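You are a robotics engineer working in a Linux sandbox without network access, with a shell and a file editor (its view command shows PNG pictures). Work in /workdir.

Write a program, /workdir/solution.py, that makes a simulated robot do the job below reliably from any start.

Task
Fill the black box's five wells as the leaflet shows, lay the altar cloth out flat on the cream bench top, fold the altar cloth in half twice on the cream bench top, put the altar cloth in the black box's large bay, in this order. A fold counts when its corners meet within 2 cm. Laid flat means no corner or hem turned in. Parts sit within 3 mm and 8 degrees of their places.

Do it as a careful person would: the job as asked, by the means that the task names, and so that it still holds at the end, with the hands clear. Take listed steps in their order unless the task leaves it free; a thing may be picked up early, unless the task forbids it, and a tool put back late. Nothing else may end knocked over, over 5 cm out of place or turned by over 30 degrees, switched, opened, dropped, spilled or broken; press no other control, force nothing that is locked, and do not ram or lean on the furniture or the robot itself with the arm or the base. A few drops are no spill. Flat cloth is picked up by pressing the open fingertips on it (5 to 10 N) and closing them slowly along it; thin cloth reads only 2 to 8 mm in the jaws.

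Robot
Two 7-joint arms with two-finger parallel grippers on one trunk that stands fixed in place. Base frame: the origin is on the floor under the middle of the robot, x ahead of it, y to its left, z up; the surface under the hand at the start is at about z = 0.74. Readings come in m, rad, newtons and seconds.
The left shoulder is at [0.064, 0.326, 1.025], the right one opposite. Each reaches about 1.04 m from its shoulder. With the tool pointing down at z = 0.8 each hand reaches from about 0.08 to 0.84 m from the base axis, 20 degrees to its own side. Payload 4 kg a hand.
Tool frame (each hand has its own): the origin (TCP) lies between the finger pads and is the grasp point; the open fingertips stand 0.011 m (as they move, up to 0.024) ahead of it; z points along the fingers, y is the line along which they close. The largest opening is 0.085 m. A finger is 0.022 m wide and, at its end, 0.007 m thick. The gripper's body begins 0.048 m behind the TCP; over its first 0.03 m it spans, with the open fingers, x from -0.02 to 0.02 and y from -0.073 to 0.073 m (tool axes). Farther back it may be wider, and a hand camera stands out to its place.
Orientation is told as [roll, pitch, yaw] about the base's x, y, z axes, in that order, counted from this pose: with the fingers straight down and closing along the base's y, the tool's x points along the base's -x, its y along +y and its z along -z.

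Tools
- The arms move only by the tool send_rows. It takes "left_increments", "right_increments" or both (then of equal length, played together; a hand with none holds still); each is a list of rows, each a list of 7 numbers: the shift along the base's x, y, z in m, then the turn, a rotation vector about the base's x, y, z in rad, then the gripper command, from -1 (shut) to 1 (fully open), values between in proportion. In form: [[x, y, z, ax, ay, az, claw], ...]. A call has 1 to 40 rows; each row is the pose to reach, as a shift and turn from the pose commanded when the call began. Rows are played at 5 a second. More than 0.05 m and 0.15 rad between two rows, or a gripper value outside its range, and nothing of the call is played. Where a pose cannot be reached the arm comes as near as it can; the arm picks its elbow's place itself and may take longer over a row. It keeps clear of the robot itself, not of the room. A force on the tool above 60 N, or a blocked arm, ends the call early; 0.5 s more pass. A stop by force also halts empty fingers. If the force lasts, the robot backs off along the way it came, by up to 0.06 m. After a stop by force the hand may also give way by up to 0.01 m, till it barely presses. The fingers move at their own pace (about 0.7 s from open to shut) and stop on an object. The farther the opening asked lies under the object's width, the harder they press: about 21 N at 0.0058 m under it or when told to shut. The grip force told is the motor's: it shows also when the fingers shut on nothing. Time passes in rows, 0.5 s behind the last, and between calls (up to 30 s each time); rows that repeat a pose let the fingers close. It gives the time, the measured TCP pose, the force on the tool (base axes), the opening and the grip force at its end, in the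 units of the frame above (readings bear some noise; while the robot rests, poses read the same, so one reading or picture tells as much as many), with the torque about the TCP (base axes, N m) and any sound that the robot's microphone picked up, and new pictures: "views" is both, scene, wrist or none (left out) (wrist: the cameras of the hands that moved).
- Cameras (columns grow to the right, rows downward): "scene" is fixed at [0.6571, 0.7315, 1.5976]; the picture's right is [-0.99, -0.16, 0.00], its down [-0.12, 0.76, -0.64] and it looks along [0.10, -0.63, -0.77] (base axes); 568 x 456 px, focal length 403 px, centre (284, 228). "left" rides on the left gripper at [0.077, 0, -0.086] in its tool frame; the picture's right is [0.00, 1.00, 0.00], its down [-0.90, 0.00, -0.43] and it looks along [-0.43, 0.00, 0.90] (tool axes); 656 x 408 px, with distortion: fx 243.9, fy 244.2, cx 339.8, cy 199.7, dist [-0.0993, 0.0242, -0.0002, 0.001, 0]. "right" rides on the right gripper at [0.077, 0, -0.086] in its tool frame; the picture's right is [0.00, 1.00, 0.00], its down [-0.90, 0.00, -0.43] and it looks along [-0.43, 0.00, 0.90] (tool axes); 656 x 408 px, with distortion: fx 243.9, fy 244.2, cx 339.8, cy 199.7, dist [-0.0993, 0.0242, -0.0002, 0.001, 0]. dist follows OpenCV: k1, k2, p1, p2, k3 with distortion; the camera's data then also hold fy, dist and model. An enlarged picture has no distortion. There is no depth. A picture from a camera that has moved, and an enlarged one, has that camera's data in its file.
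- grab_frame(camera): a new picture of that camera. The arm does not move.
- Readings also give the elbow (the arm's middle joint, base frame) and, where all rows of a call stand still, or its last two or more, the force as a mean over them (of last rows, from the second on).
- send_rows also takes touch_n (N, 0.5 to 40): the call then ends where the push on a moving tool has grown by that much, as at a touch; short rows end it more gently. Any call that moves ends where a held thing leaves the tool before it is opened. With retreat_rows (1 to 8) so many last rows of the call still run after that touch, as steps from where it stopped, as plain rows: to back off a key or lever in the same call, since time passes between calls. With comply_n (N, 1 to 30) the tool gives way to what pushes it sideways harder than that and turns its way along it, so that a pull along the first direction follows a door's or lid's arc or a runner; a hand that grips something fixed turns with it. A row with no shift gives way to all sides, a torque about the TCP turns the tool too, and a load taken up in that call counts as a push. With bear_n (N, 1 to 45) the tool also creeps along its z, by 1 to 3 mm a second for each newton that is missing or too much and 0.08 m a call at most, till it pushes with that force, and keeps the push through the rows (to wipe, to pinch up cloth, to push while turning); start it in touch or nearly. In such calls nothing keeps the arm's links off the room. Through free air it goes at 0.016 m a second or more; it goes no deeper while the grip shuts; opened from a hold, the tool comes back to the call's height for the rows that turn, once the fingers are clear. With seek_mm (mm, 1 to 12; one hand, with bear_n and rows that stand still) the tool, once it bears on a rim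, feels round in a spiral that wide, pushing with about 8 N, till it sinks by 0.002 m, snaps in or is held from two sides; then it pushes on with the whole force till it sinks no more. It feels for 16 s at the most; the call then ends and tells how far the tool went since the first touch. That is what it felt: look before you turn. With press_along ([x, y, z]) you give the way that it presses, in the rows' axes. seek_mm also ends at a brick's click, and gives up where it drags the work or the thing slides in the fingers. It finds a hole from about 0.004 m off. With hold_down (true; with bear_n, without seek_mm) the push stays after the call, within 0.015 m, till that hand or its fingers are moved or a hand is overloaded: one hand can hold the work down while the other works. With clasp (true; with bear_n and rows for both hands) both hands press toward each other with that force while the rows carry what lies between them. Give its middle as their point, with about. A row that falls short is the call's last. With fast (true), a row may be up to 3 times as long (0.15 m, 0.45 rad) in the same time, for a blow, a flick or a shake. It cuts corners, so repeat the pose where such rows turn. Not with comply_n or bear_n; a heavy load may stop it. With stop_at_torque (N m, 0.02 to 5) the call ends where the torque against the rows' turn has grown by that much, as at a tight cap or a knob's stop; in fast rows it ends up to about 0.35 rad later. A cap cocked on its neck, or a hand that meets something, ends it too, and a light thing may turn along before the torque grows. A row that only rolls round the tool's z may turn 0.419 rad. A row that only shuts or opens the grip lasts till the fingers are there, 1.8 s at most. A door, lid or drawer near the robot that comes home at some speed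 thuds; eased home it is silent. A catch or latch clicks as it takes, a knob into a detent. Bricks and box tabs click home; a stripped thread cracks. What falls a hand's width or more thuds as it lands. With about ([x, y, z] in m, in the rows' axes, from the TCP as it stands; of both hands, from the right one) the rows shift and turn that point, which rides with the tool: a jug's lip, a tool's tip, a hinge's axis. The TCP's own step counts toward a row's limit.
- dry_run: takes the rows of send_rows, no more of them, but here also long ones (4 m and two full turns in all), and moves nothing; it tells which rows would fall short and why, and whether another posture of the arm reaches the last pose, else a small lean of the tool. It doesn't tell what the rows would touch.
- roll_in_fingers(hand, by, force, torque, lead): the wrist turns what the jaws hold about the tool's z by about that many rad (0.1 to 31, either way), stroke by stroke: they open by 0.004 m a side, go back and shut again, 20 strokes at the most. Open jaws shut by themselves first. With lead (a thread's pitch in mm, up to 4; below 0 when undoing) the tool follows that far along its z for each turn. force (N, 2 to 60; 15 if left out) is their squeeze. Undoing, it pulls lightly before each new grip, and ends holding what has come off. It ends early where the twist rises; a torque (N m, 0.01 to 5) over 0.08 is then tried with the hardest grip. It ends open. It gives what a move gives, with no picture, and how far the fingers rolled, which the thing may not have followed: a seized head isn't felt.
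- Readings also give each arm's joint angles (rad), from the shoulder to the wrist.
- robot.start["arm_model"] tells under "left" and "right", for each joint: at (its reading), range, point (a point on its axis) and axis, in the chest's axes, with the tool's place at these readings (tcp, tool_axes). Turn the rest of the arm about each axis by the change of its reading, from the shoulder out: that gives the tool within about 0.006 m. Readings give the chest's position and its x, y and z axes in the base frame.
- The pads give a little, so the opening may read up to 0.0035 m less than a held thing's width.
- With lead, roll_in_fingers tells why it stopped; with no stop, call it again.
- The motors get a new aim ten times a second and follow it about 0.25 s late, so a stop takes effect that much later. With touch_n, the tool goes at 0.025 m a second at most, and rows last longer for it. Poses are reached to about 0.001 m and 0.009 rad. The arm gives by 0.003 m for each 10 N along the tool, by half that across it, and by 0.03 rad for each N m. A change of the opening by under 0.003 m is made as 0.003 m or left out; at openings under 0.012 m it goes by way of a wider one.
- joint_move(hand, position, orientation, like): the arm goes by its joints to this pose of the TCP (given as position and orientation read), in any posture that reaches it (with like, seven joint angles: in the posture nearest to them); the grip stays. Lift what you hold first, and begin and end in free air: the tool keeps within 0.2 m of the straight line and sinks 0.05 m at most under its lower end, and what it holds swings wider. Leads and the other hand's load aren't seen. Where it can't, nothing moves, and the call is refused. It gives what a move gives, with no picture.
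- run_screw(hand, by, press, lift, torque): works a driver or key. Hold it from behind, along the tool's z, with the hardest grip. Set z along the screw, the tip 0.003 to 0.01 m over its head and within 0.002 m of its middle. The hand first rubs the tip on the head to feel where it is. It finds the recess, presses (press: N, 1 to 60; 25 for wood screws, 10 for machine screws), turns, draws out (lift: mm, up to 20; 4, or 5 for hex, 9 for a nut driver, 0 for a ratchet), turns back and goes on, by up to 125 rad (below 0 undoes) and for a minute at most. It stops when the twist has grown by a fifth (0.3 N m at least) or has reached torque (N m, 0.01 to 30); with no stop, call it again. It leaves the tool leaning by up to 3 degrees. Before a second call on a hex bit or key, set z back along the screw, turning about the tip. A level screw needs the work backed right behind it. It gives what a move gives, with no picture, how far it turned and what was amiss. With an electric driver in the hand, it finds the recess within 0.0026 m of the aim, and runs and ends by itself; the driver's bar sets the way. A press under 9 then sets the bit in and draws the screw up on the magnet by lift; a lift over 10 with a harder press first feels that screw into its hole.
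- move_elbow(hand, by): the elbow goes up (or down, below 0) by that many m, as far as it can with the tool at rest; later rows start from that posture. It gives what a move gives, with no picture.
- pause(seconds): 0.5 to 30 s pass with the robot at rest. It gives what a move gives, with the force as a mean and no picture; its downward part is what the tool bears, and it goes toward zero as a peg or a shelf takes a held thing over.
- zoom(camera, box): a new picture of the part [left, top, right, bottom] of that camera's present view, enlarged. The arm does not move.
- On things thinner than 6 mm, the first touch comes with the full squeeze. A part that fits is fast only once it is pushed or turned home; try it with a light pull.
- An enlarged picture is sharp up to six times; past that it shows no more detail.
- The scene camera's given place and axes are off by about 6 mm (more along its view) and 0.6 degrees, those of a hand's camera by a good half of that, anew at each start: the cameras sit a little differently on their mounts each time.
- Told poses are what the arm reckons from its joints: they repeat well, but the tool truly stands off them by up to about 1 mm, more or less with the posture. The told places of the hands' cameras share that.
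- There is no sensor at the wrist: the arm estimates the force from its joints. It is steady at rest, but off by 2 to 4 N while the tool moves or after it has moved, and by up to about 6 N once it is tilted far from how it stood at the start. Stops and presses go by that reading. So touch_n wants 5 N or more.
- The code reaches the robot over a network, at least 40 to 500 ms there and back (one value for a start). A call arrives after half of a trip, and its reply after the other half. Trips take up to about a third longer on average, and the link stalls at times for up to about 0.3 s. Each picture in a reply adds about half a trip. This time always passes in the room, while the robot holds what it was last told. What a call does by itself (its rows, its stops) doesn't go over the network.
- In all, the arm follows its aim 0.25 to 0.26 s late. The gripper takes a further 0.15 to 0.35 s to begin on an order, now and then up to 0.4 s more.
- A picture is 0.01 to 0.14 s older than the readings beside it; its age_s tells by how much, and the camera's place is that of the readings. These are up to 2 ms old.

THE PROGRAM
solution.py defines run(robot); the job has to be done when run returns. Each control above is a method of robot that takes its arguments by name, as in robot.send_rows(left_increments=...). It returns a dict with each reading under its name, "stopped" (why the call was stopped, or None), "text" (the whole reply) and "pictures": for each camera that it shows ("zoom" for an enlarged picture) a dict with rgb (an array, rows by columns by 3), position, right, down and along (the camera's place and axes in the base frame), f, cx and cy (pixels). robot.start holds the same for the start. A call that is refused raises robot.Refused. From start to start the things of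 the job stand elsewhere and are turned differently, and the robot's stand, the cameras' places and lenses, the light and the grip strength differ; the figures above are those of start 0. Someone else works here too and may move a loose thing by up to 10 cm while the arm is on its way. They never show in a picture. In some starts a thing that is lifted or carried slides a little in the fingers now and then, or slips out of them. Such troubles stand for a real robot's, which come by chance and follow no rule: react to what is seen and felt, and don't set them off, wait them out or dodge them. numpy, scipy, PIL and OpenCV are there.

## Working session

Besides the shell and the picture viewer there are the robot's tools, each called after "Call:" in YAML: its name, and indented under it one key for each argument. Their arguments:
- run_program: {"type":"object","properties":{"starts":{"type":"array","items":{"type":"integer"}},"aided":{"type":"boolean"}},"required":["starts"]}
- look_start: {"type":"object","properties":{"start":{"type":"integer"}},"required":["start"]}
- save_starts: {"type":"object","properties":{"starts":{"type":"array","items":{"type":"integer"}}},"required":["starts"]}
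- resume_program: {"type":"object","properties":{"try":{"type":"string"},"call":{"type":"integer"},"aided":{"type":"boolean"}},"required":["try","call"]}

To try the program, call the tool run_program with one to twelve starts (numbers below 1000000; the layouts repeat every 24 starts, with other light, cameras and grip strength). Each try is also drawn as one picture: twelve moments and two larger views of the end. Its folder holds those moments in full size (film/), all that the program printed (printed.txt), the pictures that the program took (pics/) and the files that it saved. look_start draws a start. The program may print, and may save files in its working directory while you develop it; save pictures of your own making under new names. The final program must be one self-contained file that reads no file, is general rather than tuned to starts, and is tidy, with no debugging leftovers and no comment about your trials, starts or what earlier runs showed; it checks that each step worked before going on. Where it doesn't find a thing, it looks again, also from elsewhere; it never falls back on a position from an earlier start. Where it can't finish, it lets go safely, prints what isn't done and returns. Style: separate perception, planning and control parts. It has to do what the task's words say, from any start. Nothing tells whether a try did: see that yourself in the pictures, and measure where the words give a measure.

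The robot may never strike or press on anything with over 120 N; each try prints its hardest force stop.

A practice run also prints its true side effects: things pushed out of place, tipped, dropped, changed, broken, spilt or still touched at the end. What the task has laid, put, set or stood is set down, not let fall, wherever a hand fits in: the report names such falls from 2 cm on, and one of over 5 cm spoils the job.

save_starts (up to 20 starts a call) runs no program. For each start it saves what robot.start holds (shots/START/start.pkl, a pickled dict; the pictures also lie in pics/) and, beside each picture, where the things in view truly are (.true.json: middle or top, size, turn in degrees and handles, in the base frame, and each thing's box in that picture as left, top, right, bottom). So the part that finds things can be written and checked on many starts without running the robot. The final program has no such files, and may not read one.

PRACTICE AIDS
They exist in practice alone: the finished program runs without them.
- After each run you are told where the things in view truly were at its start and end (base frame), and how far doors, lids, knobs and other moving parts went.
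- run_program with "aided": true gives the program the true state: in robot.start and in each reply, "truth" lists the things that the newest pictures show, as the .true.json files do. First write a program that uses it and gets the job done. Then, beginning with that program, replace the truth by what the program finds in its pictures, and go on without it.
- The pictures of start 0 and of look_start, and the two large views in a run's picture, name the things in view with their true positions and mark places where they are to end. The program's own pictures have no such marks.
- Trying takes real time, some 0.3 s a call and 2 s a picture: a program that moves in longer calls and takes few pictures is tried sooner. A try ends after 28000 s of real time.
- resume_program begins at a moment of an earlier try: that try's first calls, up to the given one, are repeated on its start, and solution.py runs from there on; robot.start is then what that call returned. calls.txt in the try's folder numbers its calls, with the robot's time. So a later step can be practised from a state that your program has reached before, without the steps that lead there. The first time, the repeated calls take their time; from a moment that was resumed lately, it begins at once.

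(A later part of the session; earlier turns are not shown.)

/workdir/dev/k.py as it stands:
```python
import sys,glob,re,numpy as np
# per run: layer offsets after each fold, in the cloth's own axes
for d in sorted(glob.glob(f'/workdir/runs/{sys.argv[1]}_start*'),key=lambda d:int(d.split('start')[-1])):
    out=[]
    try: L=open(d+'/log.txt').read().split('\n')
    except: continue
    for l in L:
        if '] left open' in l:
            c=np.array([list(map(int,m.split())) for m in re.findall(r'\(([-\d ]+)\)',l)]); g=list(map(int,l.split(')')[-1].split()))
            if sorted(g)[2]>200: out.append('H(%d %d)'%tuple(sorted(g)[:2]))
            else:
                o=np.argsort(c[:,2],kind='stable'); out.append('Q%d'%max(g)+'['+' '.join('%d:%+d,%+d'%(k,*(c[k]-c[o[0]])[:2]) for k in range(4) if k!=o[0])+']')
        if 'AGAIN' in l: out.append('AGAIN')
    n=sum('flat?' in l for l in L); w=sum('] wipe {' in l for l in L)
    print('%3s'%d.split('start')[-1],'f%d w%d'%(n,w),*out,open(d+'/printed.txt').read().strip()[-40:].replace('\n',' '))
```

Call:
run_program:
  starts: [16,25,40,0,1,3,4,5,6,7,9,14]
  aided: true

```text
start 16: the program ran to its end; ended at 482 s after 208 calls; force stops 0; side effects: ak cloth is still touched; picture: runs/107_start16/film.png
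truly, at the start (base frame, m): altar kit box middle [0.387, -0.71, 0.757], turned -116.0 degrees; votive candle middle [0.175, -0.656, 0.769], turned -153.0 degrees; moon oil bottle middle [0.322, -0.527, 0.779], turned -107.0 degrees; rose salt jar middle [0.191, -0.828, 0.771], turned -146.0 degrees; jade point middle [0.23, -0.593, 0.776], turned -116.0 degrees; incense tube middle [0.154, -0.755, 0.772], turned -102.0 degrees; altar cloth middle [0.761, -0.267, 0.761], its own corners [[0.743, -0.145, 0.742], [0.652, -0.262, 0.741], [0.655, -0.333, 0.741], [0.869, -0.331, 0.741]], 33% lying open; cream bench top top [0.672, -0.601, 0.74], turned 135.0 degrees; black box's large bay top [0.399, -0.687, 0.744], turned 154.0 degrees
truly, at the end (base frame, m): altar kit box middle [0.393, -0.711, 0.757], turned -117.0 degrees; votive candle middle [0.418, -0.841, 0.781], turned -153.0 degrees; moon oil bottle middle [0.381, -0.822, 0.791], turned 113.0 degrees; rose salt jar middle [0.344, -0.803, 0.783], turned -147.0 degrees; jade point middle [0.307, -0.785, 0.788], turned -146.0 degrees; incense tube middle [0.273, -0.768, 0.784], turned -102.0 degrees; altar cloth middle [0.665, -0.321, 1.038], its own corners [[0.636, -0.301, 0.888], [0.654, -0.257, 1.108], [0.723, -0.276, 1.081], [0.678, -0.337, 0.868]], 17% lying open; cream bench top top [0.672, -0.601, 0.74], turned 135.0 degrees; black box's large bay top [0.405, -0.688, 0.744], turned 153.0 degrees

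start 25: the program ran to its end; ended at 384 s after 156 calls; force stops 0; side effects: none; picture: runs/107_start25/film.png
truly, at the start (base frame, m): altar kit box middle [0.777, -0.287, 0.757], turned -93.0 degrees; votive candle middle [0.584, -0.336, 0.769], turned -88.0 degrees; moon oil bottle middle [0.59, -0.274, 0.779], turned -99.0 degrees; rose salt jar middle [0.646, -0.513, 0.771], turned -117.0 degrees; jade point middle [0.601, -0.149, 0.776], turned -100.0 degrees; incense tube middle [0.605, -0.385, 0.772], turned -84.0 degrees; altar cloth middle [0.727, 0.349, 0.761], its own corners [[0.628, 0.423, 0.742], [0.646, 0.276, 0.741], [0.698, 0.228, 0.741], [0.849, 0.38, 0.741]], 33% lying open; cream bench top top [0.9, 0.05, 0.74], turned -180.0 degrees; black box's large bay top [0.778, -0.261, 0.744], turned 177.0 degrees
truly, at the end (base frame, m): altar kit box middle [0.777, -0.285, 0.757], turned -93.0 degrees; votive candle middle [0.852, -0.394, 0.781], turned 2.0 degrees; moon oil bottle middle [0.81, -0.392, 0.791], turned -100.0 degrees; rose salt jar middle [0.769, -0.39, 0.783], turned -117.0 degrees; jade point middle [0.728, -0.387, 0.788], turned -123.0 degrees; incense tube middle [0.69, -0.385, 0.784], turned -83.0 degrees; altar cloth middle [0.781, -0.257, 0.748], its own corners [[0.705, -0.331, 0.746], [0.705, -0.329, 0.748], [0.708, -0.326, 0.753], [0.705, -0.324, 0.745]], 27% lying open; cream bench top top [0.9, 0.05, 0.74], turned -180.0 degrees; black box's large bay top [0.779, -0.259, 0.744], turned 177.0 degrees
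The job is done.

start 40: the program ran to its end; ended at 493 s after 231 calls; force stops 0; side effects: ak cloth is still touched; picture: runs/107_start40/film.png
truly, at the start (base frame, m): altar kit box middle [0.387, -0.71, 0.757], turned -116.0 degrees; votive candle middle [0.175, -0.656, 0.769], turned -153.0 degrees; moon oil bottle middle [0.322, -0.527, 0.779], turned -107.0 degrees; rose salt jar middle [0.191, -0.828, 0.771], turned -146.0 degrees; jade point middle [0.23, -0.593, 0.776], turned -116.0 degrees; incense tube middle [0.154, -0.755, 0.772], turned -102.0 degrees; altar cloth middle [0.761, -0.267, 0.761], its own corners [[0.743, -0.145, 0.742], [0.652, -0.262, 0.741], [0.655, -0.333, 0.741], [0.869, -0.331, 0.741]], 33% lying open; cream bench top top [0.672, -0.601, 0.74], turned 135.0 degrees; black box's large bay top [0.399, -0.687, 0.744], turned 154.0 degrees
truly, at the end (base frame, m): altar kit box middle [0.388, -0.709, 0.757], turned -116.0 degrees; votive candle middle [0.414, -0.839, 0.781], turned -153.0 degrees; moon oil bottle middle [0.377, -0.82, 0.791], turned -148.0 degrees; altar cloth middle [0.858, -0.104, 0.75], its own corners [[0.882, -0.138, 0.741], [0.686, -0.185, 0.741], [0.887, -0.144, 0.762], [0.999, -0.001, 0.765]], 44% lying open; cream bench top top [0.672, -0.601, 0.74], turned 135.0 degrees

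start 0: the program ran to its end; ended at 389 s after 180 calls; force stops 0; side effects: none; picture: runs/107_start0/film.png
truly, at the start (base frame, m): altar kit box middle [0.764, -0.326, 0.757], turned -80.0 degrees; votive candle middle [0.598, -0.157, 0.769], turned -80.0 degrees; moon oil bottle middle [0.567, -0.052, 0.779], turned -102.0 degrees; rose salt jar middle [0.571, -0.429, 0.771], turned -62.0 degrees; jade point middle [0.527, -0.104, 0.776], turned -60.0 degrees; incense tube middle [0.57, -0.297, 0.772], turned -113.0 degrees; altar cloth middle [0.677, 0.399, 0.761], its own corners [[0.578, 0.473, 0.742], [0.596, 0.325, 0.741], [0.648, 0.278, 0.741], [0.799, 0.43, 0.741]], 33% lying open; cream bench top top [0.85, 0.1, 0.74], turned 180.0 degrees; black box's large bay top [0.76, -0.301, 0.744], turned -170.0 degrees
truly, at the end (base frame, m): altar kit box middle [0.765, -0.327, 0.757], turned -80.0 degrees; votive candle middle [0.863, -0.417, 0.781], turned -80.0 degrees; moon oil bottle middle [0.821, -0.424, 0.791], turned -132.0 degrees; rose salt jar middle [0.781, -0.431, 0.783], turned -62.0 degrees; jade point middle [0.741, -0.438, 0.788], turned -50.0 degrees; incense tube middle [0.702, -0.445, 0.784], turned -113.0 degrees; altar cloth middle [0.758, -0.3, 0.748], its own corners [[0.705, -0.388, 0.747], [0.706, -0.391, 0.748], [0.704, -0.388, 0.753], [0.704, -0.386, 0.745]], 27% lying open; cream bench top top [0.85, 0.1, 0.74], turned 180.0 degrees; black box's large bay top [0.76, -0.302, 0.744], turned -170.0 degrees
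The job is done.

start 1: the program ran to its end; ended at 482 s after 196 calls; force stops 0; side effects: ak cloth is still touched; picture: runs/107_start1/film.png
truly, at the start (base frame, m): altar kit box middle [0.777, -0.287, 0.757], turned -93.0 degrees; votive candle middle [0.584, -0.336, 0.769], turned -88.0 degrees; moon oil bottle middle [0.59, -0.274, 0.779], turned -99.0 degrees; rose salt jar middle [0.646, -0.513, 0.771], turned -117.0 degrees; jade point middle [0.601, -0.149, 0.776], turned -100.0 degrees; incense tube middle [0.605, -0.385, 0.772], turned -84.0 degrees; altar cloth middle [0.727, 0.349, 0.761], its own corners [[0.628, 0.423, 0.742], [0.646, 0.276, 0.741], [0.698, 0.228, 0.741], [0.849, 0.38, 0.741]], 33% lying open; cream bench top top [0.9, 0.05, 0.74], turned -180.0 degrees; black box's large bay top [0.778, -0.261, 0.744], turned 177.0 degrees
truly, at the end (base frame, m): altar kit box middle [0.776, -0.287, 0.757], turned -93.0 degrees; votive candle middle [0.851, -0.397, 0.781], turned 2.0 degrees; moon oil bottle middle [0.81, -0.394, 0.791], turned -100.0 degrees; rose salt jar middle [0.768, -0.392, 0.783], turned -117.0 degrees; jade point middle [0.727, -0.389, 0.788], turned -124.0 degrees; incense tube middle [0.688, -0.387, 0.784], turned -84.0 degrees; altar cloth middle [0.548, 0.133, 0.967], its own corners [[0.541, -0.101, 0.984], [0.573, 0.141, 0.868], [0.562, 0.324, 0.999], [0.581, 0.174, 0.849]], 18% lying open; cream bench top top [0.9, 0.05, 0.74], turned -180.0 degrees; black box's large bay top [0.778, -0.261, 0.744], turned 177.0 degrees

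start 3: the program ran to its end; ended at 481 s after 224 calls; force stops 0; side effects: ak cloth is still touched; picture: runs/107_start3/film.png
truly, at the start (base frame, m): altar kit box middle [0.769, -0.378, 0.757], turned -93.0 degrees; votive candle middle [0.592, -0.322, 0.769], turned -90.0 degrees; moon oil bottle middle [0.654, -0.118, 0.779], turned -130.0 degrees; rose salt jar middle [0.582, -0.438, 0.771], turned -107.0 degrees; jade point middle [0.616, -0.261, 0.776], turned -88.0 degrees; incense tube middle [0.617, -0.381, 0.772], turned -115.0 degrees; altar cloth middle [0.727, 0.349, 0.761], its own corners [[0.628, 0.423, 0.742], [0.646, 0.276, 0.741], [0.698, 0.228, 0.741], [0.849, 0.38, 0.741]], 33% lying open; cream bench top top [0.9, 0.05, 0.74], turned -180.0 degrees; black box's large bay top [0.77, -0.352, 0.744], turned 177.0 degrees
truly, at the end (base frame, m): altar kit box middle [0.798, -0.287, 0.757], turned -91.0 degrees; votive candle middle [0.877, -0.393, 0.781], turned -89.0 degrees; moon oil bottle middle [0.835, -0.393, 0.791], turned -125.0 degrees; rose salt jar middle [0.794, -0.392, 0.783], turned -103.0 degrees; jade point middle [0.773, -0.37, 0.785], turned -38.0 degrees; incense tube middle [0.714, -0.391, 0.784], turned -110.0 degrees; altar cloth middle [0.701, 0.123, 0.751], its own corners [[0.716, 0.328, 0.764], [0.716, 0.102, 0.741], [0.692, 0.041, 0.741], [0.627, 0.055, 0.753]], 29% lying open; cream bench top top [0.9, 0.05, 0.74], turned -180.0 degrees; black box's large bay top [0.798, -0.261, 0.744], turned 179.0 degrees

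start 4: the program ran to its end; ended at 360 s after 166 calls; force stops 0; side effects: none; picture: runs/107_start4/film.png
truly, at the start (base frame, m): altar kit box middle [0.754, -0.323, 0.757], turned -93.0 degrees; votive candle middle [0.581, -0.311, 0.769], turned -86.0 degrees; moon oil bottle middle [0.592, -0.182, 0.779], turned -70.0 degrees; rose salt jar middle [0.673, -0.526, 0.771], turned -83.0 degrees; jade point middle [0.59, -0.255, 0.776], turned -79.0 degrees; incense tube middle [0.59, -0.41, 0.772], turned -97.0 degrees; altar cloth middle [0.727, 0.349, 0.761], its own corners [[0.628, 0.423, 0.742], [0.646, 0.276, 0.741], [0.698, 0.228, 0.741], [0.849, 0.38, 0.741]], 33% lying open; cream bench top top [0.9, 0.05, 0.74], turned -180.0 degrees; black box's large bay top [0.756, -0.297, 0.744], turned 177.0 degrees
truly, at the end (base frame, m): altar kit box middle [0.754, -0.323, 0.757], turned -93.0 degrees; votive candle middle [0.83, -0.431, 0.781], turned -106.0 degrees; moon oil bottle middle [0.788, -0.429, 0.791], turned -60.0 degrees; rose salt jar middle [0.747, -0.427, 0.783], turned -83.0 degrees; jade point middle [0.706, -0.425, 0.788], turned -63.0 degrees; incense tube middle [0.666, -0.423, 0.784], turned -97.0 degrees; altar cloth middle [0.756, -0.297, 0.748], its own corners [[0.685, -0.372, 0.747], [0.686, -0.374, 0.747], [0.685, -0.369, 0.752], [0.685, -0.37, 0.745]], 26% lying open; cream bench top top [0.9, 0.05, 0.74], turned -180.0 degrees; black box's large bay top [0.756, -0.297, 0.744], turned 177.0 degrees
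The job is done.

start 5: the program ran to its end; ended at 351 s after 174 calls; force stops 0; side effects: none; picture: runs/107_start5/film.png
truly, at the start (base frame, m): altar kit box middle [0.763, -0.372, 0.757], turned -102.0 degrees; votive candle middle [0.594, -0.269, 0.769], turned -68.0 degrees; moon oil bottle middle [0.598, -0.162, 0.779], turned -111.0 degrees; rose salt jar middle [0.58, -0.491, 0.771], turned -81.0 degrees; jade point middle [0.66, -0.161, 0.776], turned -80.0 degrees; incense tube middle [0.576, -0.41, 0.772], turned -79.0 degrees; altar cloth middle [0.727, 0.349, 0.761], its own corners [[0.628, 0.423, 0.742], [0.646, 0.276, 0.741], [0.698, 0.228, 0.741], [0.849, 0.38, 0.741]], 33% lying open; cream bench top top [0.9, 0.05, 0.74], turned -180.0 degrees; black box's large bay top [0.768, -0.346, 0.744], turned 168.0 degrees
truly, at the end (base frame, m): altar kit box middle [0.762, -0.372, 0.757], turned -102.0 degrees; votive candle middle [0.821, -0.491, 0.781], turned -68.0 degrees; moon oil bottle middle [0.78, -0.483, 0.791], turned -111.0 degrees; rose salt jar middle [0.739, -0.475, 0.783], turned -81.0 degrees; jade point middle [0.699, -0.466, 0.788], turned -72.0 degrees; incense tube middle [0.661, -0.459, 0.784], turned -79.0 degrees; altar cloth middle [0.761, -0.349, 0.748], its own corners [[0.677, -0.41, 0.747], [0.678, -0.411, 0.748], [0.68, -0.404, 0.752], [0.674, -0.41, 0.745]], 27% lying open; cream bench top top [0.9, 0.05, 0.74], turned -180.0 degrees; black box's large bay top [0.768, -0.347, 0.744], turned 168.0 degrees
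The job is done.

start 6: the program ran to its end; ended at 379 s after 183 calls; force stops 0; side effects: none; picture: runs/107_start6/film.png
truly, at the start (base frame, m): altar kit box middle [0.712, -0.288, 0.757], turned -88.0 degrees; votive candle middle [0.562, -0.375, 0.769], turned -106.0 degrees; moon oil bottle middle [0.551, -0.239, 0.779], turned -92.0 degrees; rose salt jar middle [0.648, -0.486, 0.771], turned -102.0 degrees; jade point middle [0.563, -0.318, 0.776], turned -70.0 degrees; incense tube middle [0.564, -0.457, 0.772], turned -86.0 degrees; altar cloth middle [0.677, 0.299, 0.761], its own corners [[0.578, 0.373, 0.742], [0.596, 0.226, 0.741], [0.648, 0.178, 0.741], [0.799, 0.33, 0.741]], 33% lying open; cream bench top top [0.85, 0.0, 0.74], turned -180.0 degrees; black box's large bay top [0.711, -0.262, 0.744], turned -178.0 degrees
truly, at the end (base frame, m): altar kit box middle [0.712, -0.288, 0.757], turned -88.0 degrees; votive candle middle [0.796, -0.39, 0.781], turned -126.0 degrees; moon oil bottle middle [0.754, -0.391, 0.791], turned -96.0 degrees; rose salt jar middle [0.713, -0.392, 0.783], turned 44.0 degrees; jade point middle [0.672, -0.393, 0.788], turned -58.0 degrees; incense tube middle [0.633, -0.394, 0.784], turned -79.0 degrees; altar cloth middle [0.704, -0.261, 0.747], its own corners [[0.637, -0.344, 0.747], [0.638, -0.342, 0.748], [0.636, -0.332, 0.753], [0.64, -0.341, 0.745]], 27% lying open; cream bench top top [0.85, 0.0, 0.74], turned -180.0 degrees; black box's large bay top [0.711, -0.262, 0.744], turned -178.0 degrees
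The job is done.

start 7: the program ran to its end; ended at 458 s after 194 calls; force stops 0; side effects: none; picture: runs/107_start7/film.png
truly, at the start (base frame, m): altar kit box middle [0.761, -0.365, 0.757], turned -92.0 degrees; votive candle middle [0.606, -0.236, 0.769], turned -114.0 degrees; moon oil bottle middle [0.603, -0.174, 0.779], turned -65.0 degrees; rose salt jar middle [0.603, -0.451, 0.771], turned -118.0 degrees; jade point middle [0.657, -0.18, 0.776], turned -36.0 degrees; incense tube middle [0.592, -0.319, 0.772], turned -56.0 degrees; altar cloth middle [0.727, 0.349, 0.761], its own corners [[0.628, 0.423, 0.742], [0.646, 0.275, 0.741], [0.698, 0.228, 0.741], [0.849, 0.38, 0.741]], 33% lying open; cream bench top top [0.9, 0.05, 0.74], turned 180.0 degrees; black box's large bay top [0.762, -0.339, 0.744], turned 178.0 degrees
truly, at the end (base frame, m): altar kit box middle [0.764, -0.367, 0.757], turned -91.0 degrees; votive candle middle [0.844, -0.473, 0.781], turned -153.0 degrees; moon oil bottle middle [0.802, -0.472, 0.791], turned -64.0 degrees; rose salt jar middle [0.761, -0.472, 0.783], turned -118.0 degrees; jade point middle [0.72, -0.471, 0.788], turned -61.0 degrees; incense tube middle [0.68, -0.471, 0.784], turned -56.0 degrees; altar cloth middle [0.766, -0.342, 0.748], its own corners [[0.69, -0.414, 0.746], [0.69, -0.414, 0.747], [0.69, -0.412, 0.753], [0.688, -0.408, 0.745]], 27% lying open; cream bench top top [0.9, 0.05, 0.74], turned 180.0 degrees; black box's large bay top [0.765, -0.341, 0.744], turned 179.0 degrees
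The job is done.

start 9: the program ran to its end; ended at 484 s after 214 calls; force stops 0; side effects: none; picture: runs/107_start9/film.png
truly, at the start (base frame, m): altar kit box middle [0.701, -0.363, 0.757], turned -89.0 degrees; votive candle middle [0.539, -0.362, 0.769], turned -97.0 degrees; moon oil bottle middle [0.569, -0.167, 0.779], turned -83.0 degrees; rose salt jar middle [0.67, -0.577, 0.771], turned -113.0 degrees; jade point middle [0.536, -0.31, 0.776], turned -61.0 degrees; incense tube middle [0.542, -0.476, 0.772], turned -73.0 degrees; altar cloth middle [0.677, 0.299, 0.761], its own corners [[0.578, 0.373, 0.742], [0.596, 0.225, 0.741], [0.648, 0.178, 0.741], [0.799, 0.33, 0.741]], 33% lying open; cream bench top top [0.85, 0.0, 0.74], turned 180.0 degrees; black box's large bay top [0.701, -0.337, 0.744], turned -179.0 degrees
truly, at the end (base frame, m): altar kit box middle [0.701, -0.362, 0.757], turned -90.0 degrees; votive candle middle [0.783, -0.466, 0.781], turned -148.0 degrees; moon oil bottle middle [0.74, -0.466, 0.791], turned -82.0 degrees; rose salt jar middle [0.699, -0.466, 0.783], turned -114.0 degrees; jade point middle [0.658, -0.467, 0.788], turned -60.0 degrees; incense tube middle [0.619, -0.467, 0.784], turned -74.0 degrees; altar cloth middle [0.73, 0.045, 0.745], its own corners [[0.783, 0.273, 0.744], [0.646, 0.023, 0.741], [0.768, -0.169, 0.741], [0.581, 0.045, 0.743]], 49% lying open; cream bench top top [0.85, 0.0, 0.74], turned 180.0 degrees; black box's large bay top [0.7, -0.336, 0.744], turned -180.0 degrees

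start 14: the program ran to its end; ended at 482 s after 225 calls; force stops 0; side effects: ak cloth is still touched; picture: runs/107_start14/film.png
truly, at the start (base frame, m): altar kit box middle [0.767, -0.223, 0.757], turned -98.0 degrees; votive candle middle [0.586, -0.327, 0.769], turned -82.0 degrees; moon oil bottle middle [0.587, -0.146, 0.779], turned -82.0 degrees; rose salt jar middle [0.693, -0.415, 0.771], turned -111.0 degrees; jade point middle [0.6, -0.27, 0.776], turned -71.0 degrees; incense tube middle [0.718, -0.508, 0.772], turned -73.0 degrees; altar cloth middle [0.727, 0.349, 0.761], its own corners [[0.628, 0.423, 0.742], [0.646, 0.276, 0.741], [0.698, 0.228, 0.741], [0.849, 0.38, 0.741]], 33% lying open; cream bench top top [0.9, 0.05, 0.74], turned -180.0 degrees; black box's large bay top [0.771, -0.197, 0.744], turned 172.0 degrees
truly, at the end (base frame, m): altar kit box middle [0.77, -0.22, 0.757], turned -98.0 degrees; votive candle middle [0.835, -0.336, 0.781], turned -103.0 degrees; moon oil bottle middle [0.793, -0.33, 0.791], turned -83.0 degrees; rose salt jar middle [0.753, -0.324, 0.783], turned -111.0 degrees; jade point middle [0.712, -0.318, 0.788], turned -68.0 degrees; incense tube middle [0.674, -0.313, 0.784], turned -73.0 degrees; altar cloth middle [0.725, 0.176, 0.8], its own corners [[0.69, -0.045, 0.854], [0.743, 0.238, 0.742], [0.753, 0.375, 0.833], [0.671, 0.167, 0.741]], 22% lying open; cream bench top top [0.9, 0.05, 0.74], turned -180.0 degrees; black box's large bay top [0.773, -0.195, 0.744], turned 172.0 degrees; leaflet middle [1.033, -0.106, 0.873], turned -98.0 degrees
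```

```bash
cd /workdir && python3 dev/k.py 107; python3 dev/f1.py 107; python3 dev/f1.py 101; for s in 1 3 9 14; do echo == $s; grep -n "AGAIN\|neat?\|beyond\|lines\|left open\|Stopped\|stop " runs/107_start$s/log.txt | cut -c1-220 | head -12; done
```

```text
  0 f4 w6 H(8 12) Q13[0:+6,-2 1:+10,-6 2:+9,-6] Q8[0:+1,-2 1:+2,-5 2:+0,-2] The job is done.
  1 f9 w7 H(5 9) Q16[0:-3,-3 1:+2,-4 2:-13,-7] AGAIN 
  3 f9 w7 H(9 15) Q14[0:-1,+9 2:+0,+9 3:-6,+5] AGAIN 
  4 f3 w5 H(9 10) Q14[0:+7,-4 1:+11,-8 2:+8,-7] Q7[0:+0,-2 1:+1,-4 2:+0,+1] The job is done.
  5 f5 w7 H(5 10) Q8[0:+1,+4 1:+4,-2 2:+0,+2] Q11[0:+3,+0 1:+4,-1 2:+6,+6] The job is done.
  6 f3 w5 H(8 11) Q10[0:+5,-5 1:+7,-4 2:+1,-4] Q13[0:-3,-3 1:-2,-1 2:-4,+9] The job is done.
  7 f3 w5 H(11 14) Q16[1:+2,-3 2:+3,-1 3:-11,-1] Q9[0:+2,-6 1:+2,-6 2:+2,-4] The job is done.
  9 f10 w6 H(8 11) Q16[0:+6,-5 1:+13,-1 2:+9,-7] AGAIN 
 14 f12 w7 H(52 77) AGAIN 
 16 f10 w6 H(59 84) AGAIN 
 25 f3 w5 H(10 14) Q13[0:+10,-1 1:+8,-3 2:+10,+2] Q9[0:+0,-7 1:+0,-5 2:+3,-2] The job is done.
 40 f15 w8 H(44 101) AGAIN 
107/0   own01 ov30 hem 313>306>312 | lowx  -3, -2 -56,-58 -55,-56 -55,-56 | lowy -4,-3 | held -99,-95 z40,44 | dx  +2, -1 dy  +7, +6 z 4,11 top 0.751
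107/1   own01 ov27 hem 307>302>319 | lowx  -3, +0 -55,-55 -51,-55 -50,-53 | lowy -9,-11 | held -95,-92 z44,40 | dx  +2, +0 dy  -3, -2 z 4,10 top 0.75
107/3   own01 ov25 hem 308>304>318 | lowx  -1, -1 -79,-83 -74,-88 -74,-88 | lowy -10,-10 | held -120,-115 z40,44 | dx  -5,+10 dy  +7, +6 z 4,10 top 0.76
107/4   own01 ov26 hem 310>303>315 | lowx  -2, +0 -84,-80 -80,-79 -79,-78 | lowy -1,+0 | held -121,-115 z42,44 | dx  +4, +0 dy  +8, +3 z 3,11 top 0.751
107/5   own01 ov27 hem 308>301>319 | lowx  -3, -2 -81,-85 -86,-81 -86,-81 | lowy +0,+2 | held -122,-117 z37,41 | dx  -4, +5 dy  +1, +2 z 3, 9 top 0.752
107/6   own01 ov28 hem 312>303>313 | lowx  -3, -5 -59,-60 -56,-57 -56,-57 | lowy -1,-2 | held -97,-94 z43,42 | dx  +5, +0 dy  +6, +5 z 3,11 top 0.751
107/7   own01 ov26 hem 308>302>315 | lowx  -2, -3 -80,-84 -88,-82 -88,-82 | lowy -5,-5 | held -121,-117 z41,44 | dx  -1, +3 dy +11,+10 z 3,11 top 0.751
107/9   own01 ov27 hem 311>306>316 | lowx  -3, -2 -58,-57 -55,-53 -55,-53 | lowy -2,+0 | held -94,-91 z45,39 | dx  +5, -2 dy  +6, +3 z 3,11 top 0.751
107/14  own01 ov25 hem 305>305>320 | lowx  -1, +0 -107,-117 -101,-122 -101,-111 | lowy -18,-18 | held -138,-156 z42,41 | dx -77,-51 dy  +4, +2 z 4, 8 top 0.76
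107/16  own01 ov29 hem 310>306>315 | lowx  -1, -3 -81,-90 -78,-90 -78,-90 | lowy +66,+75 | held -118,-107 z43,44 | dx -55,-42 dy +63,+41 z 4, 4 top 0.76
107/25  own01 ov28 hem 308>298>308 | lowx  -2, +0 -81,-83 -81,-82 -81,-82 | lowy -5,-4 | held -121,-114 z44,43 | dx  +1, +5 dy +10, +9 z 4,10 top 0.75
107/40  own01 ov27 hem 310>306>317 | lowx  -2, -1 -81,-92 -78,-99 -75,-97 | lowy +58,+82 | held -120,-105 z44,41 | dx -50, +3 dy +78,+44 z41, 5 top 0.781
101/2   own01 ov30 hem 313>307>316 | lowx  -2, -3  -2, -3  +7, +3  +7, +3 | lowy +0,+0 | held -44,-41 z38,44 | dx  +2, +3 dy  +4, +3 z 3,11 top 0.751
101/8   own01 ov29 hem 310>305>312 | lowx  -2, -3  -2, -3  -3, +0  -3, +0 | lowy +1,+1 | held -45,-43 z35,43 | dx  -5, +4 dy  +0, +1 z 4,11 top 0.752
101/10  own01 ov30 hem 315>307>313 | lowx  -2, -5  -2, -5  +8, -1  +8, -1 | lowy -2,+1 | held -45,-46 z39,46 | dx  +2, +3 dy  +3, +2 z 3,11 top 0.751
101/21  own01 ov27 hem 312>305>316 | lowx  -2, -2  -2, -2  +4, +4  +4, +8 | lowy -4,-4 | held -46,-41 z42,41 | dx  +5, +3 dy  +8, +7 z 3,11 top 0.751
101/22  own01 ov25 hem 306>302>314 | lowx  -4, -3  -3, -3  -3, -3  -3, -3 | lowy +0,-1 | held -46,-44 z34,41 | dx -13, +5 dy  +3, +2 z 6,10 top 0.758
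101/25  own01 ov26 hem 311>306>320 | lowx  -3, +0  -3, +2  +3, +6  +3, +6 | lowy +0,+1 | held -50,-42 z38,38 | dx -76,-75 dy  +2, +1 z 4, 4 top 0.753
101/33  own01 ov24 hem 306>303>313 | lowx  -2, -3  -2, -3  +4, -3  +4, -3 | lowy -3,-1 | held -45,-42 z41,37 | dx  +5, -1 dy  +8, +4 z 3,11 top 0.751
101/35  own01 ov26 hem 308>303>316 | lowx  -2, -2  -2, -1  +5, -1  +5, -2 | lowy -2,+0 | held -47,-42 z38,36 | dx  +4, -7 dy  +6, +2 z 3,11 top 0.754
101/41  own01 ov25 hem 309>301>313 | lowx  -3, -5  -4, -4  +4, +3  +4, +7 | lowy -3,-2 | held -47,-41 z40,41 | dx  +4, +4 dy +10, +9 z 3,10 top 0.75
101/42  own01 ov30 hem 312>309>316 | lowx  -2, +0  +1, -2  +6, +1  +6, +1 | lowy +1,+2 | held -46,-41 z40,38 | dx  +1, +3 dy  +0, +0 z 3,12 top 0.752
101/44  own01 ov26 hem 310>304>317 | lowx  -2, -2  -3, +0  +3, +3  +4, +4 | lowy -3,-3 | held -47,-42 z40,41 | dx  +5, +4 dy  +8, +6 z 3,11 top 0.751
101/47  own01 ov26 hem 312>303>317 | lowx  -2, -4  -3, -4  +4, +3  +3, +3 | lowy -4,-5 | held -47,-42 z39,40 | dx  +6, +3 dy +10, +9 z 3,11 top 0.751
== 1
56:[275.9] left open 0.52 top 0.75 (777 218 4) (768 -94 10) (768 -92 1) (775 221 1) 312 310 5 9 315 313
58:[280.1] neat? [0.317, 0.1564, 0.3172, 0.1557] 0.0024 gaps [0.0, 0.0, 0.0, 0.0] [[0.62, 0.2211], [0.6111, -0.0958], [0.7675, -0.0975], [0.7757, 0.2196]]
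59:[280.1] lines 0
60:[280.1] beyond [0.0131, 0.0119]
73:[329.7] left open 0.26 top 0.779 (826 -20 2) (831 -21 2) (816 -24 8) (829 -17 1) 5 12 4 16 5 16
75:[333.7] neat? [0.1619, 0.1368, 0.1587, 0.1627] 0.0112 gaps [0.0125, 0.012] [[0.8337, -0.0255], [0.82, 0.1358], [0.6832, 0.1414], [0.6712, -0.0168]]
76:[333.7] beyond False
77:[333.7] AGAIN after 2
== 3
22:[118.8] stop stopped in row 1 (right hand): the arm was blocked (hand on something outside); the commanded pose is now the measured one []
62:[287.7] left open 0.51 top 0.76 (747 236 4) (747 -77 10) (737 -83 1) (752 229 1) 313 319 9 15 306 312
64:[291.6] neat? [0.318, 0.1507, 0.3178, 0.1539] 0.0062 gaps [0.0035, 0.0, 0.004, 0.0045] [[0.5962, 0.2355], [0.5978, -0.0825], [0.7486, -0.081], [0.7501, 0.2368]]
65:[291.6] lines 0
66:[291.6] beyond [0.0102, 0.0105]
79:[335.3] left open 0.25 top 0.777 (832 6 4) (833 -3 1) (833 6 12) (827 2 1) 10 8 7 14 8 13
81:[338.5] neat? [0.1603, 0.1364, 0.1599, 0.1599] 0.0107 gaps [0.0, 0.0] [[0.837, -0.0028], [0.8244, 0.1569], [0.6882, 0.1638], [0.6773, 0.0043]]
82:[338.5] beyond False
83:[338.5] AGAIN after 2
== 9
52:[216.2] left open 0.51 top 0.751 (726 197 3) (725 -115 11) (727 -118 1) (721 191 1) 312 315 8 11 306 309
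54:[219.3] neat? [0.3174, 0.1576, 0.3144, 0.1575] 0.0049 gaps [0.0, 0.0, 0.0, 0.0] [[0.5682, 0.1984], [0.5712, -0.119], [0.7288, -0.1172], [0.7257, 0.1971]]
55:[219.3] lines 18
56:[219.3] beyond [0.009, 0.0105]
69:[263.4] left open 0.26 top 0.779 (778 -39 2) (785 -35 2) (781 -41 12) (772 -34 1) 8 11 8 12 13 16
71:[267.3] neat? [0.1627, 0.1319, 0.1603, 0.1619] 0.0137 gaps [0.0015, 0.005] [[0.7891, -0.0429], [0.7699, 0.1187], [0.638, 0.1226], [0.6273, -0.0373]]
72:[267.3] beyond False
73:[267.3] AGAIN after 2
== 14
66:[293.5] left open 0.48 top 0.76 (647 482 4) (665 168 8) (716 166 1) (724 478 1) 315 323 77 52 316 312
68:[297.7] neat? [0.3163, 0.1354, 0.3116, 0.1544] 0.0055 gaps [0.0, 0.0, 0.0, 0.0] [[0.5689, 0.4784], [0.5811, 0.1623], [0.7165, 0.1672], [0.7233, 0.4787]]
69:[297.7] beyond False
70:[297.7] AGAIN after 1
```

```bash
cd /workdir && sed -n 56,77p runs/107_start1/log.txt | cut -c1-260; ls runs/107_start1/pics | tail -40 | tr '\n' ' '; cat dev/z.py; python3 dev/f2.py 107 101
```

```text
[275.9] left open 0.52 top 0.75 (777 218 4) (768 -94 10) (768 -92 1) (775 221 1) 312 310 5 9 315 313
[280.1] survey open 0.52 top 0.75 (777 218 4) (768 -94 10) (768 -92 1) (775 221 1) 312 310 5 9 315 313
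[280.1] neat? [0.317, 0.1564, 0.3172, 0.1557] 0.0024 gaps [0.0, 0.0, 0.0, 0.0] [[0.62, 0.2211], [0.6111, -0.0958], [0.7675, -0.0975], [0.7757, 0.2196]]
[280.1] lines 0
[280.1] beyond [0.0131, 0.0119]
[280.1] carry second_fold None [[0.0805, 0.2233], [0.0727, -0.0936], [0.2291, -0.0948], [0.2362, 0.2224]]
[280.1] wipe {'left': ([0.694, 0.062], [0.669, 0.062])}
[295.5] wiped open 0.5 top 0.745 (828 -19 4) (517 -12 0) (524 -13 -11) (832 -17 1) 311 304 5 13 315 308
[299.5] survey open 0.51 top 0.746 (825 -20 4) (514 -11 -1) (522 -13 -12) (829 -17 1) 311 304 6 14 315 307
[299.5] fit [0.6681, 0.062, -0.0212] [0.0005, 0.0013, 0.002]
[299.5] carry second_fold ['left'] [[0.2879, 0.1388], [-0.029, 0.1459], [-0.0298, -0.0105], [0.2874, -0.0169]]
[313.3] flap [('left', 0.0032, ([3.3, 3.1, 3.8]))]
[313.3]  open 0.51 top 0.762 (825 -20 4) (514 -13 17) (514 -11 5) (828 -17 1) 311 311 5 12 314 314
[317.1] lifted True open 0.31 top 0.889 (825 -20 4) (671 -15 149) (662 -18 141) (829 -17 1) 212 213 6 12 216 218
[317.1] [([-0.8, -1.3,  1.6])]
[319.9] laid True open 0.26 top 0.789 (826 -20 4) (804 -18 42) (792 -23 37) (829 -17 1) 44 47 5 14 48 52
[319.9] [([ 1.1, -0.6,  1. ])]
[329.7] left open 0.26 top 0.779 (826 -20 2) (831 -21 2) (816 -24 8) (829 -17 1) 5 12 4 16 5 16
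[333.7] survey open 0.26 top 0.779 (826 -20 2) (831 -21 2) (816 -24 8) (829 -17 1) 5 12 4 16 5 16
[333.7] neat? [0.1619, 0.1368, 0.1587, 0.1627] 0.0112 gaps [0.0125, 0.012] [[0.8337, -0.0255], [0.82, 0.1358], [0.6832, 0.1414], [0.6712, -0.0168]]
[333.7] beyond False
[333.7] AGAIN after 2
154_right.json 154_right.png 155_zoom.json 155_zoom.png 163_right.json 163_right.png 164_zoom.json 164_zoom.png 175_right.json 175_right.png 176_zoom.json 176_zoom.png 178_right.json 178_right.png 179_zoom.json 179_zoom.png 187_right.json 187_right.png 188_zoom.json 188_zoom.png 190_right.json 190_right.png 191_zoom.json 191_zoom.png 199_right.json 199_right.png 200_zoom.json 200_zoom.png 212_right.json 212_right.png 213_zoom.json 213_zoom.png 215_right.json 215_right.png 216_zoom.json 216_zoom.png 227_right.json 227_right.png 228_zoom.json 228_zoom.png import sys,glob,os,cv2,numpy as np
# z.py cols width RUN:first:count ...   zooms of cloth (index from the first purple one)
cols=int(sys.argv[1]); W=int(sys.argv[2]); ims=[]
for spec in sys.argv[3:]:
    run,a,n=spec.split(':'); L=[]
    for f in sorted(glob.glob(f'/workdir/runs/{run}/pics/*_zoom.png')):
        im=cv2.imread(f); h=cv2.cvtColor(im,cv2.COLOR_BGR2HSV)
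        if ((h[...,0]>120)&(h[...,0]<152)&(h[...,1]>70)).mean()>0.06: L.append((f,im))
    a=int(a); L=L[a:] 
    for f,im in L[:int(n)]:
        k=W/im.shape[1]; im=cv2.resize(im,(W,int(im.shape[0]*k)),interpolation=cv2.INTER_AREA)
        cv2.putText(im,run.split('start')[-1]+' '+os.path.basename(f)[:3],(3,14),0,0.5,(0,0,255),1); ims.append(im)
H=max(i.shape[0] for i in ims); out=np.zeros(((len(ims)+cols-1)//cols*H,cols*W,3),np.uint8)
for k,i in enumerate(ims): out[k//cols*H:k//cols*H+i.shape[0],k%cols*W:k%cols*W+W]=i
cv2.imwrite('/workdir/tmp/a.png',out); print(len(ims),out.shape)
107/0   3012 l ov30 pre far  +6, -2 near  -2, +3 | low  -1, +0  +0, +0  +0, +0 | held -21, +0 z43 -42, -5 z43 | end  +6, -2 +10, -6  +9, -6 top 0.759
107/1   3012 l ov29 pre far  -4, -3 near  -8, +2 | low  -1, +0  +0, +0  +0, +0 | held -25, -1 z42 -37, -6 z37 | end  -3, -3  +2, -4 -13, -7 top 0.779
107/3   3012 l ov28 pre far  +5, +4 near  +0, -8 | low  -1, +0  +1, -1  +1, -1 | held -15, +0 z38 -49, +6 z40 | end  +5, +4  +6, -5  +6, +4 top 0.777
107/4   3012 l ov27 pre far  +7, -4 near  -3, +1 | low  +0, +0  +0, +0  +0, +0 | held -12, +2 z39 -42, -6 z38 | end  +7, -4 +11, -8  +8, -7 top 0.759
107/5   3012 l ov32 pre far  +1, +3 near  -5, -2 | low  -1, -1  +0, -1  +0, -1 | held -33, -1 z44 -60, +4 z37 | end  +1, +4  +4, -2  +0, +2 top 0.759
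107/6   3012 l ov28 pre far  +6, -4 near  +0, +2 | low  -1, +0  +2, -1  +2, -1 | held -19, -1 z42 -54, -1 z39 | end  +5, -5  +7, -4  +1, -4 top 0.776
107/7   3012 l ov26 pre far +10, +1 near  +0, -1 | low  +0, +0  +1, +0  +1, +0 | held -15, +5 z42 -45, +6 z45 | end +11, +1 +13, -2 +14, +0 top 0.76
107/9   3012 l ov28 pre far  +5, -4 near  -4, +5 | low  -1, +0  +1, +0  +0, +0 | held -18, -1 z43 -33, -8 z43 | end  +6, -5 +13, -1  +9, -7 top 0.779
107/25  3012 l ov29 pre far +10, -1 near  +2, -3 | low  +0, +0  +2, +0  +2, +0 | held -13, +3 z38 -47, +7 z43 | end +10, -1  +8, -3 +10, +2 top 0.759
101/2   3012 l ov30 pre far  +3, -1 near  -4, -1 | low  +0, +0  +0, +0  +0, +0 | held -25, +1 z43 -55, +4 z40 | end  +3, -2  +6, +0  +3, +0 top 0.76
101/8   3012 l ov31 pre far  -1, +5 near  -6, -1 | low  -1, +0  +2, -1  +2, -1 | held -25, +3 z41 -62, +9 z38 | end  +0, +5  +0, +0  -2, +5 top 0.775
101/10  3012 l ov31 pre far  +2, +0 near  -5, +0 | low  +0, +0  +1, +0  +0, +0 | held -28, +1 z43 -59, +2 z36 | end  +3, +0  +4, -4  +1, -2 top 0.76
101/21  3012 l ov26 pre far  +7, -5 near  +2, +0 | low  +0, +0  +2, +0  +2, +0 | held -11, +0 z35 -53, +0 z36 | end  +7, -5  +6, -8  +6, -5 top 0.758
101/22  3012 l ov31 pre far  +2,+13 near  -3, -2 | low  -1, +0  +3, +0  +3, +0 | held -22, +0 z39 -58, +4 z33 | end  +2,+12  -1, -4  -7, -5 top 0.762
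101/33  3012 l ov33 pre far  +8, -4 near  -4, +3 | low  +0, +0  +4, +0  +3, +0 | held -15, +2 z44 -39, -5 z40 | end  +8, -5  +8, -5  -3, -7 top 0.765
101/35  3012 l ov29 pre far  +6, -4 near  -4, +8 | low  +0, +0  +3, +0  +3, +0 | held -11, +8 z40 -19, -5 z41 | end  +6, -5  +9, -2  +0, -8 top 0.768
101/41  3012 l ov28 pre far  +7, +5 near  +2, -2 | low  +0, +0  +3, -1  +3, -1 | held  -9, +7 z37 -63, +6 z36 | end  +8, +5  +8, +1  -1, +2 top 0.775
101/42  3012 l ov30 pre far  +0, +0 near  -6, +1 | low  -1, +0  -5, +0  -5, +0 | held -29, +1 z44 -55, +1 z37 | end  +0, -1  +9, -5  +5, -2 top 0.762
101/44  3012 l ov27 pre far  +8, -5 near  -1, -2 | low  +0, +0  +1, +0  +1, +0 | held -12, +0 z38 -52, +1 z37 | end  +8, -4  +8,-10  +6, -6 top 0.759
101/47  3012 l ov29 pre far  +9, -4 near  +2, +0 | low  +0, +0  +0, +0  +0, +0 | held -13, +1 z39 -50, +1 z41 | end  +8, -4 +10, -6 +10, -3 top 0.76
```

```bash
cd /workdir && for s in 1 3 9 6; do grep -n "zoom" runs/107_start$s/calls.txt | awk '{print $1,$2,$3,$4}' | tr '\n' ';' | cut -c1-900; echo; done; python3 dev/z.py 6 330 107_start1:3:6 107_start3:3:6 107_start9:2:6 107_start6:2:6
```

```text
10:10 33.9 s zoom;23:23 59.5 s zoom;36:36 83.1 s zoom;49:49 109.4 s zoom;61:61 132.5 s zoom;80:80 168.3 s zoom;88:88 187.7 s zoom;96:96 205.7 s zoom;104:104 223.5 s zoom;112:112 239.5 s zoom;123:123 281.2 s zoom;131:131 300.6 s zoom;141:141 334.8 s zoom;144:144 338.2 s zoom;152:152 356.8 s zoom;155:155 360.5 s zoom;163:163 376.2 s zoom;174:174 414.8 s zoom;177:177 418.8 s zoom;188:188 452.1 s zoom;

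10:10 31.6 s zoom;23:23 53.3 s zoom;36:36 73.8 s zoom;49:49 93.0 s zoom;90:90 152.1 s zoom;109:109 180.9 s zoom;117:117 197.4 s zoom;125:125 213.9 s zoom;133:133 229.8 s zoom;141:141 242.8 s zoom;152:152 292.2 s zoom;160:160 309.2 s zoom;170:170 339.0 s zoom;173:173 342.2 s zoom;181:181 358.5 s zoom;184:184 360.6 s zoom;192:192 374.4 s zoom;203:203 410.8 s zoom;206:206 414.6 s zoom;217:217 450.2 s zoom;

10:10 34.3 s zoom;21:21 54.4 s zoom;32:32 73.1 s zoom;45:45 92.3 s zoom;56:56 109.4 s zoom;75:75 138.8 s zoom;83:83 153.2 s zoom;91:91 170.5 s zoom;99:99 183.8 s zoom;110:110 219.9 s zoom;118:118 237.3 s zoom;128:128 267.8 s zoom;131:131 271.1 s zoom;139:139 288.1 s zoom;142:142 291.1 s zoom;150:150 303.6 s zoom;161:161 335.1 s zoom;164:164 337.4 s zoom;176:176 377.2 s zoom;179:179 379.6 s zoom;190:190 415.6 s zoom;201:201 451.2 s zoom;214:214 483.8 s zoom;

10:10 31.0 s zoom;23:23 50.9 s zoom;36:36 70.0 s zoom;44:44 83.0 s zoom;46:46 85.5 s zoom;48:48 87.6 s zoom;57:57 116.8 s zoom;70:70 136.5 s zoom;83:83 155.0 s zoom;102:102 182.5 s zoom;110:110 196.0 s zoom;118:118 211.3 s zoom;126:126 224.1 s zoom;137:137 260.2 s zoom;145:145 278.1 s zoom;155:155 308.5 s zoom;169:169 340.0 s zoom;180:180 375.4 s zoom;

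24 (828, 1980, 3)
```

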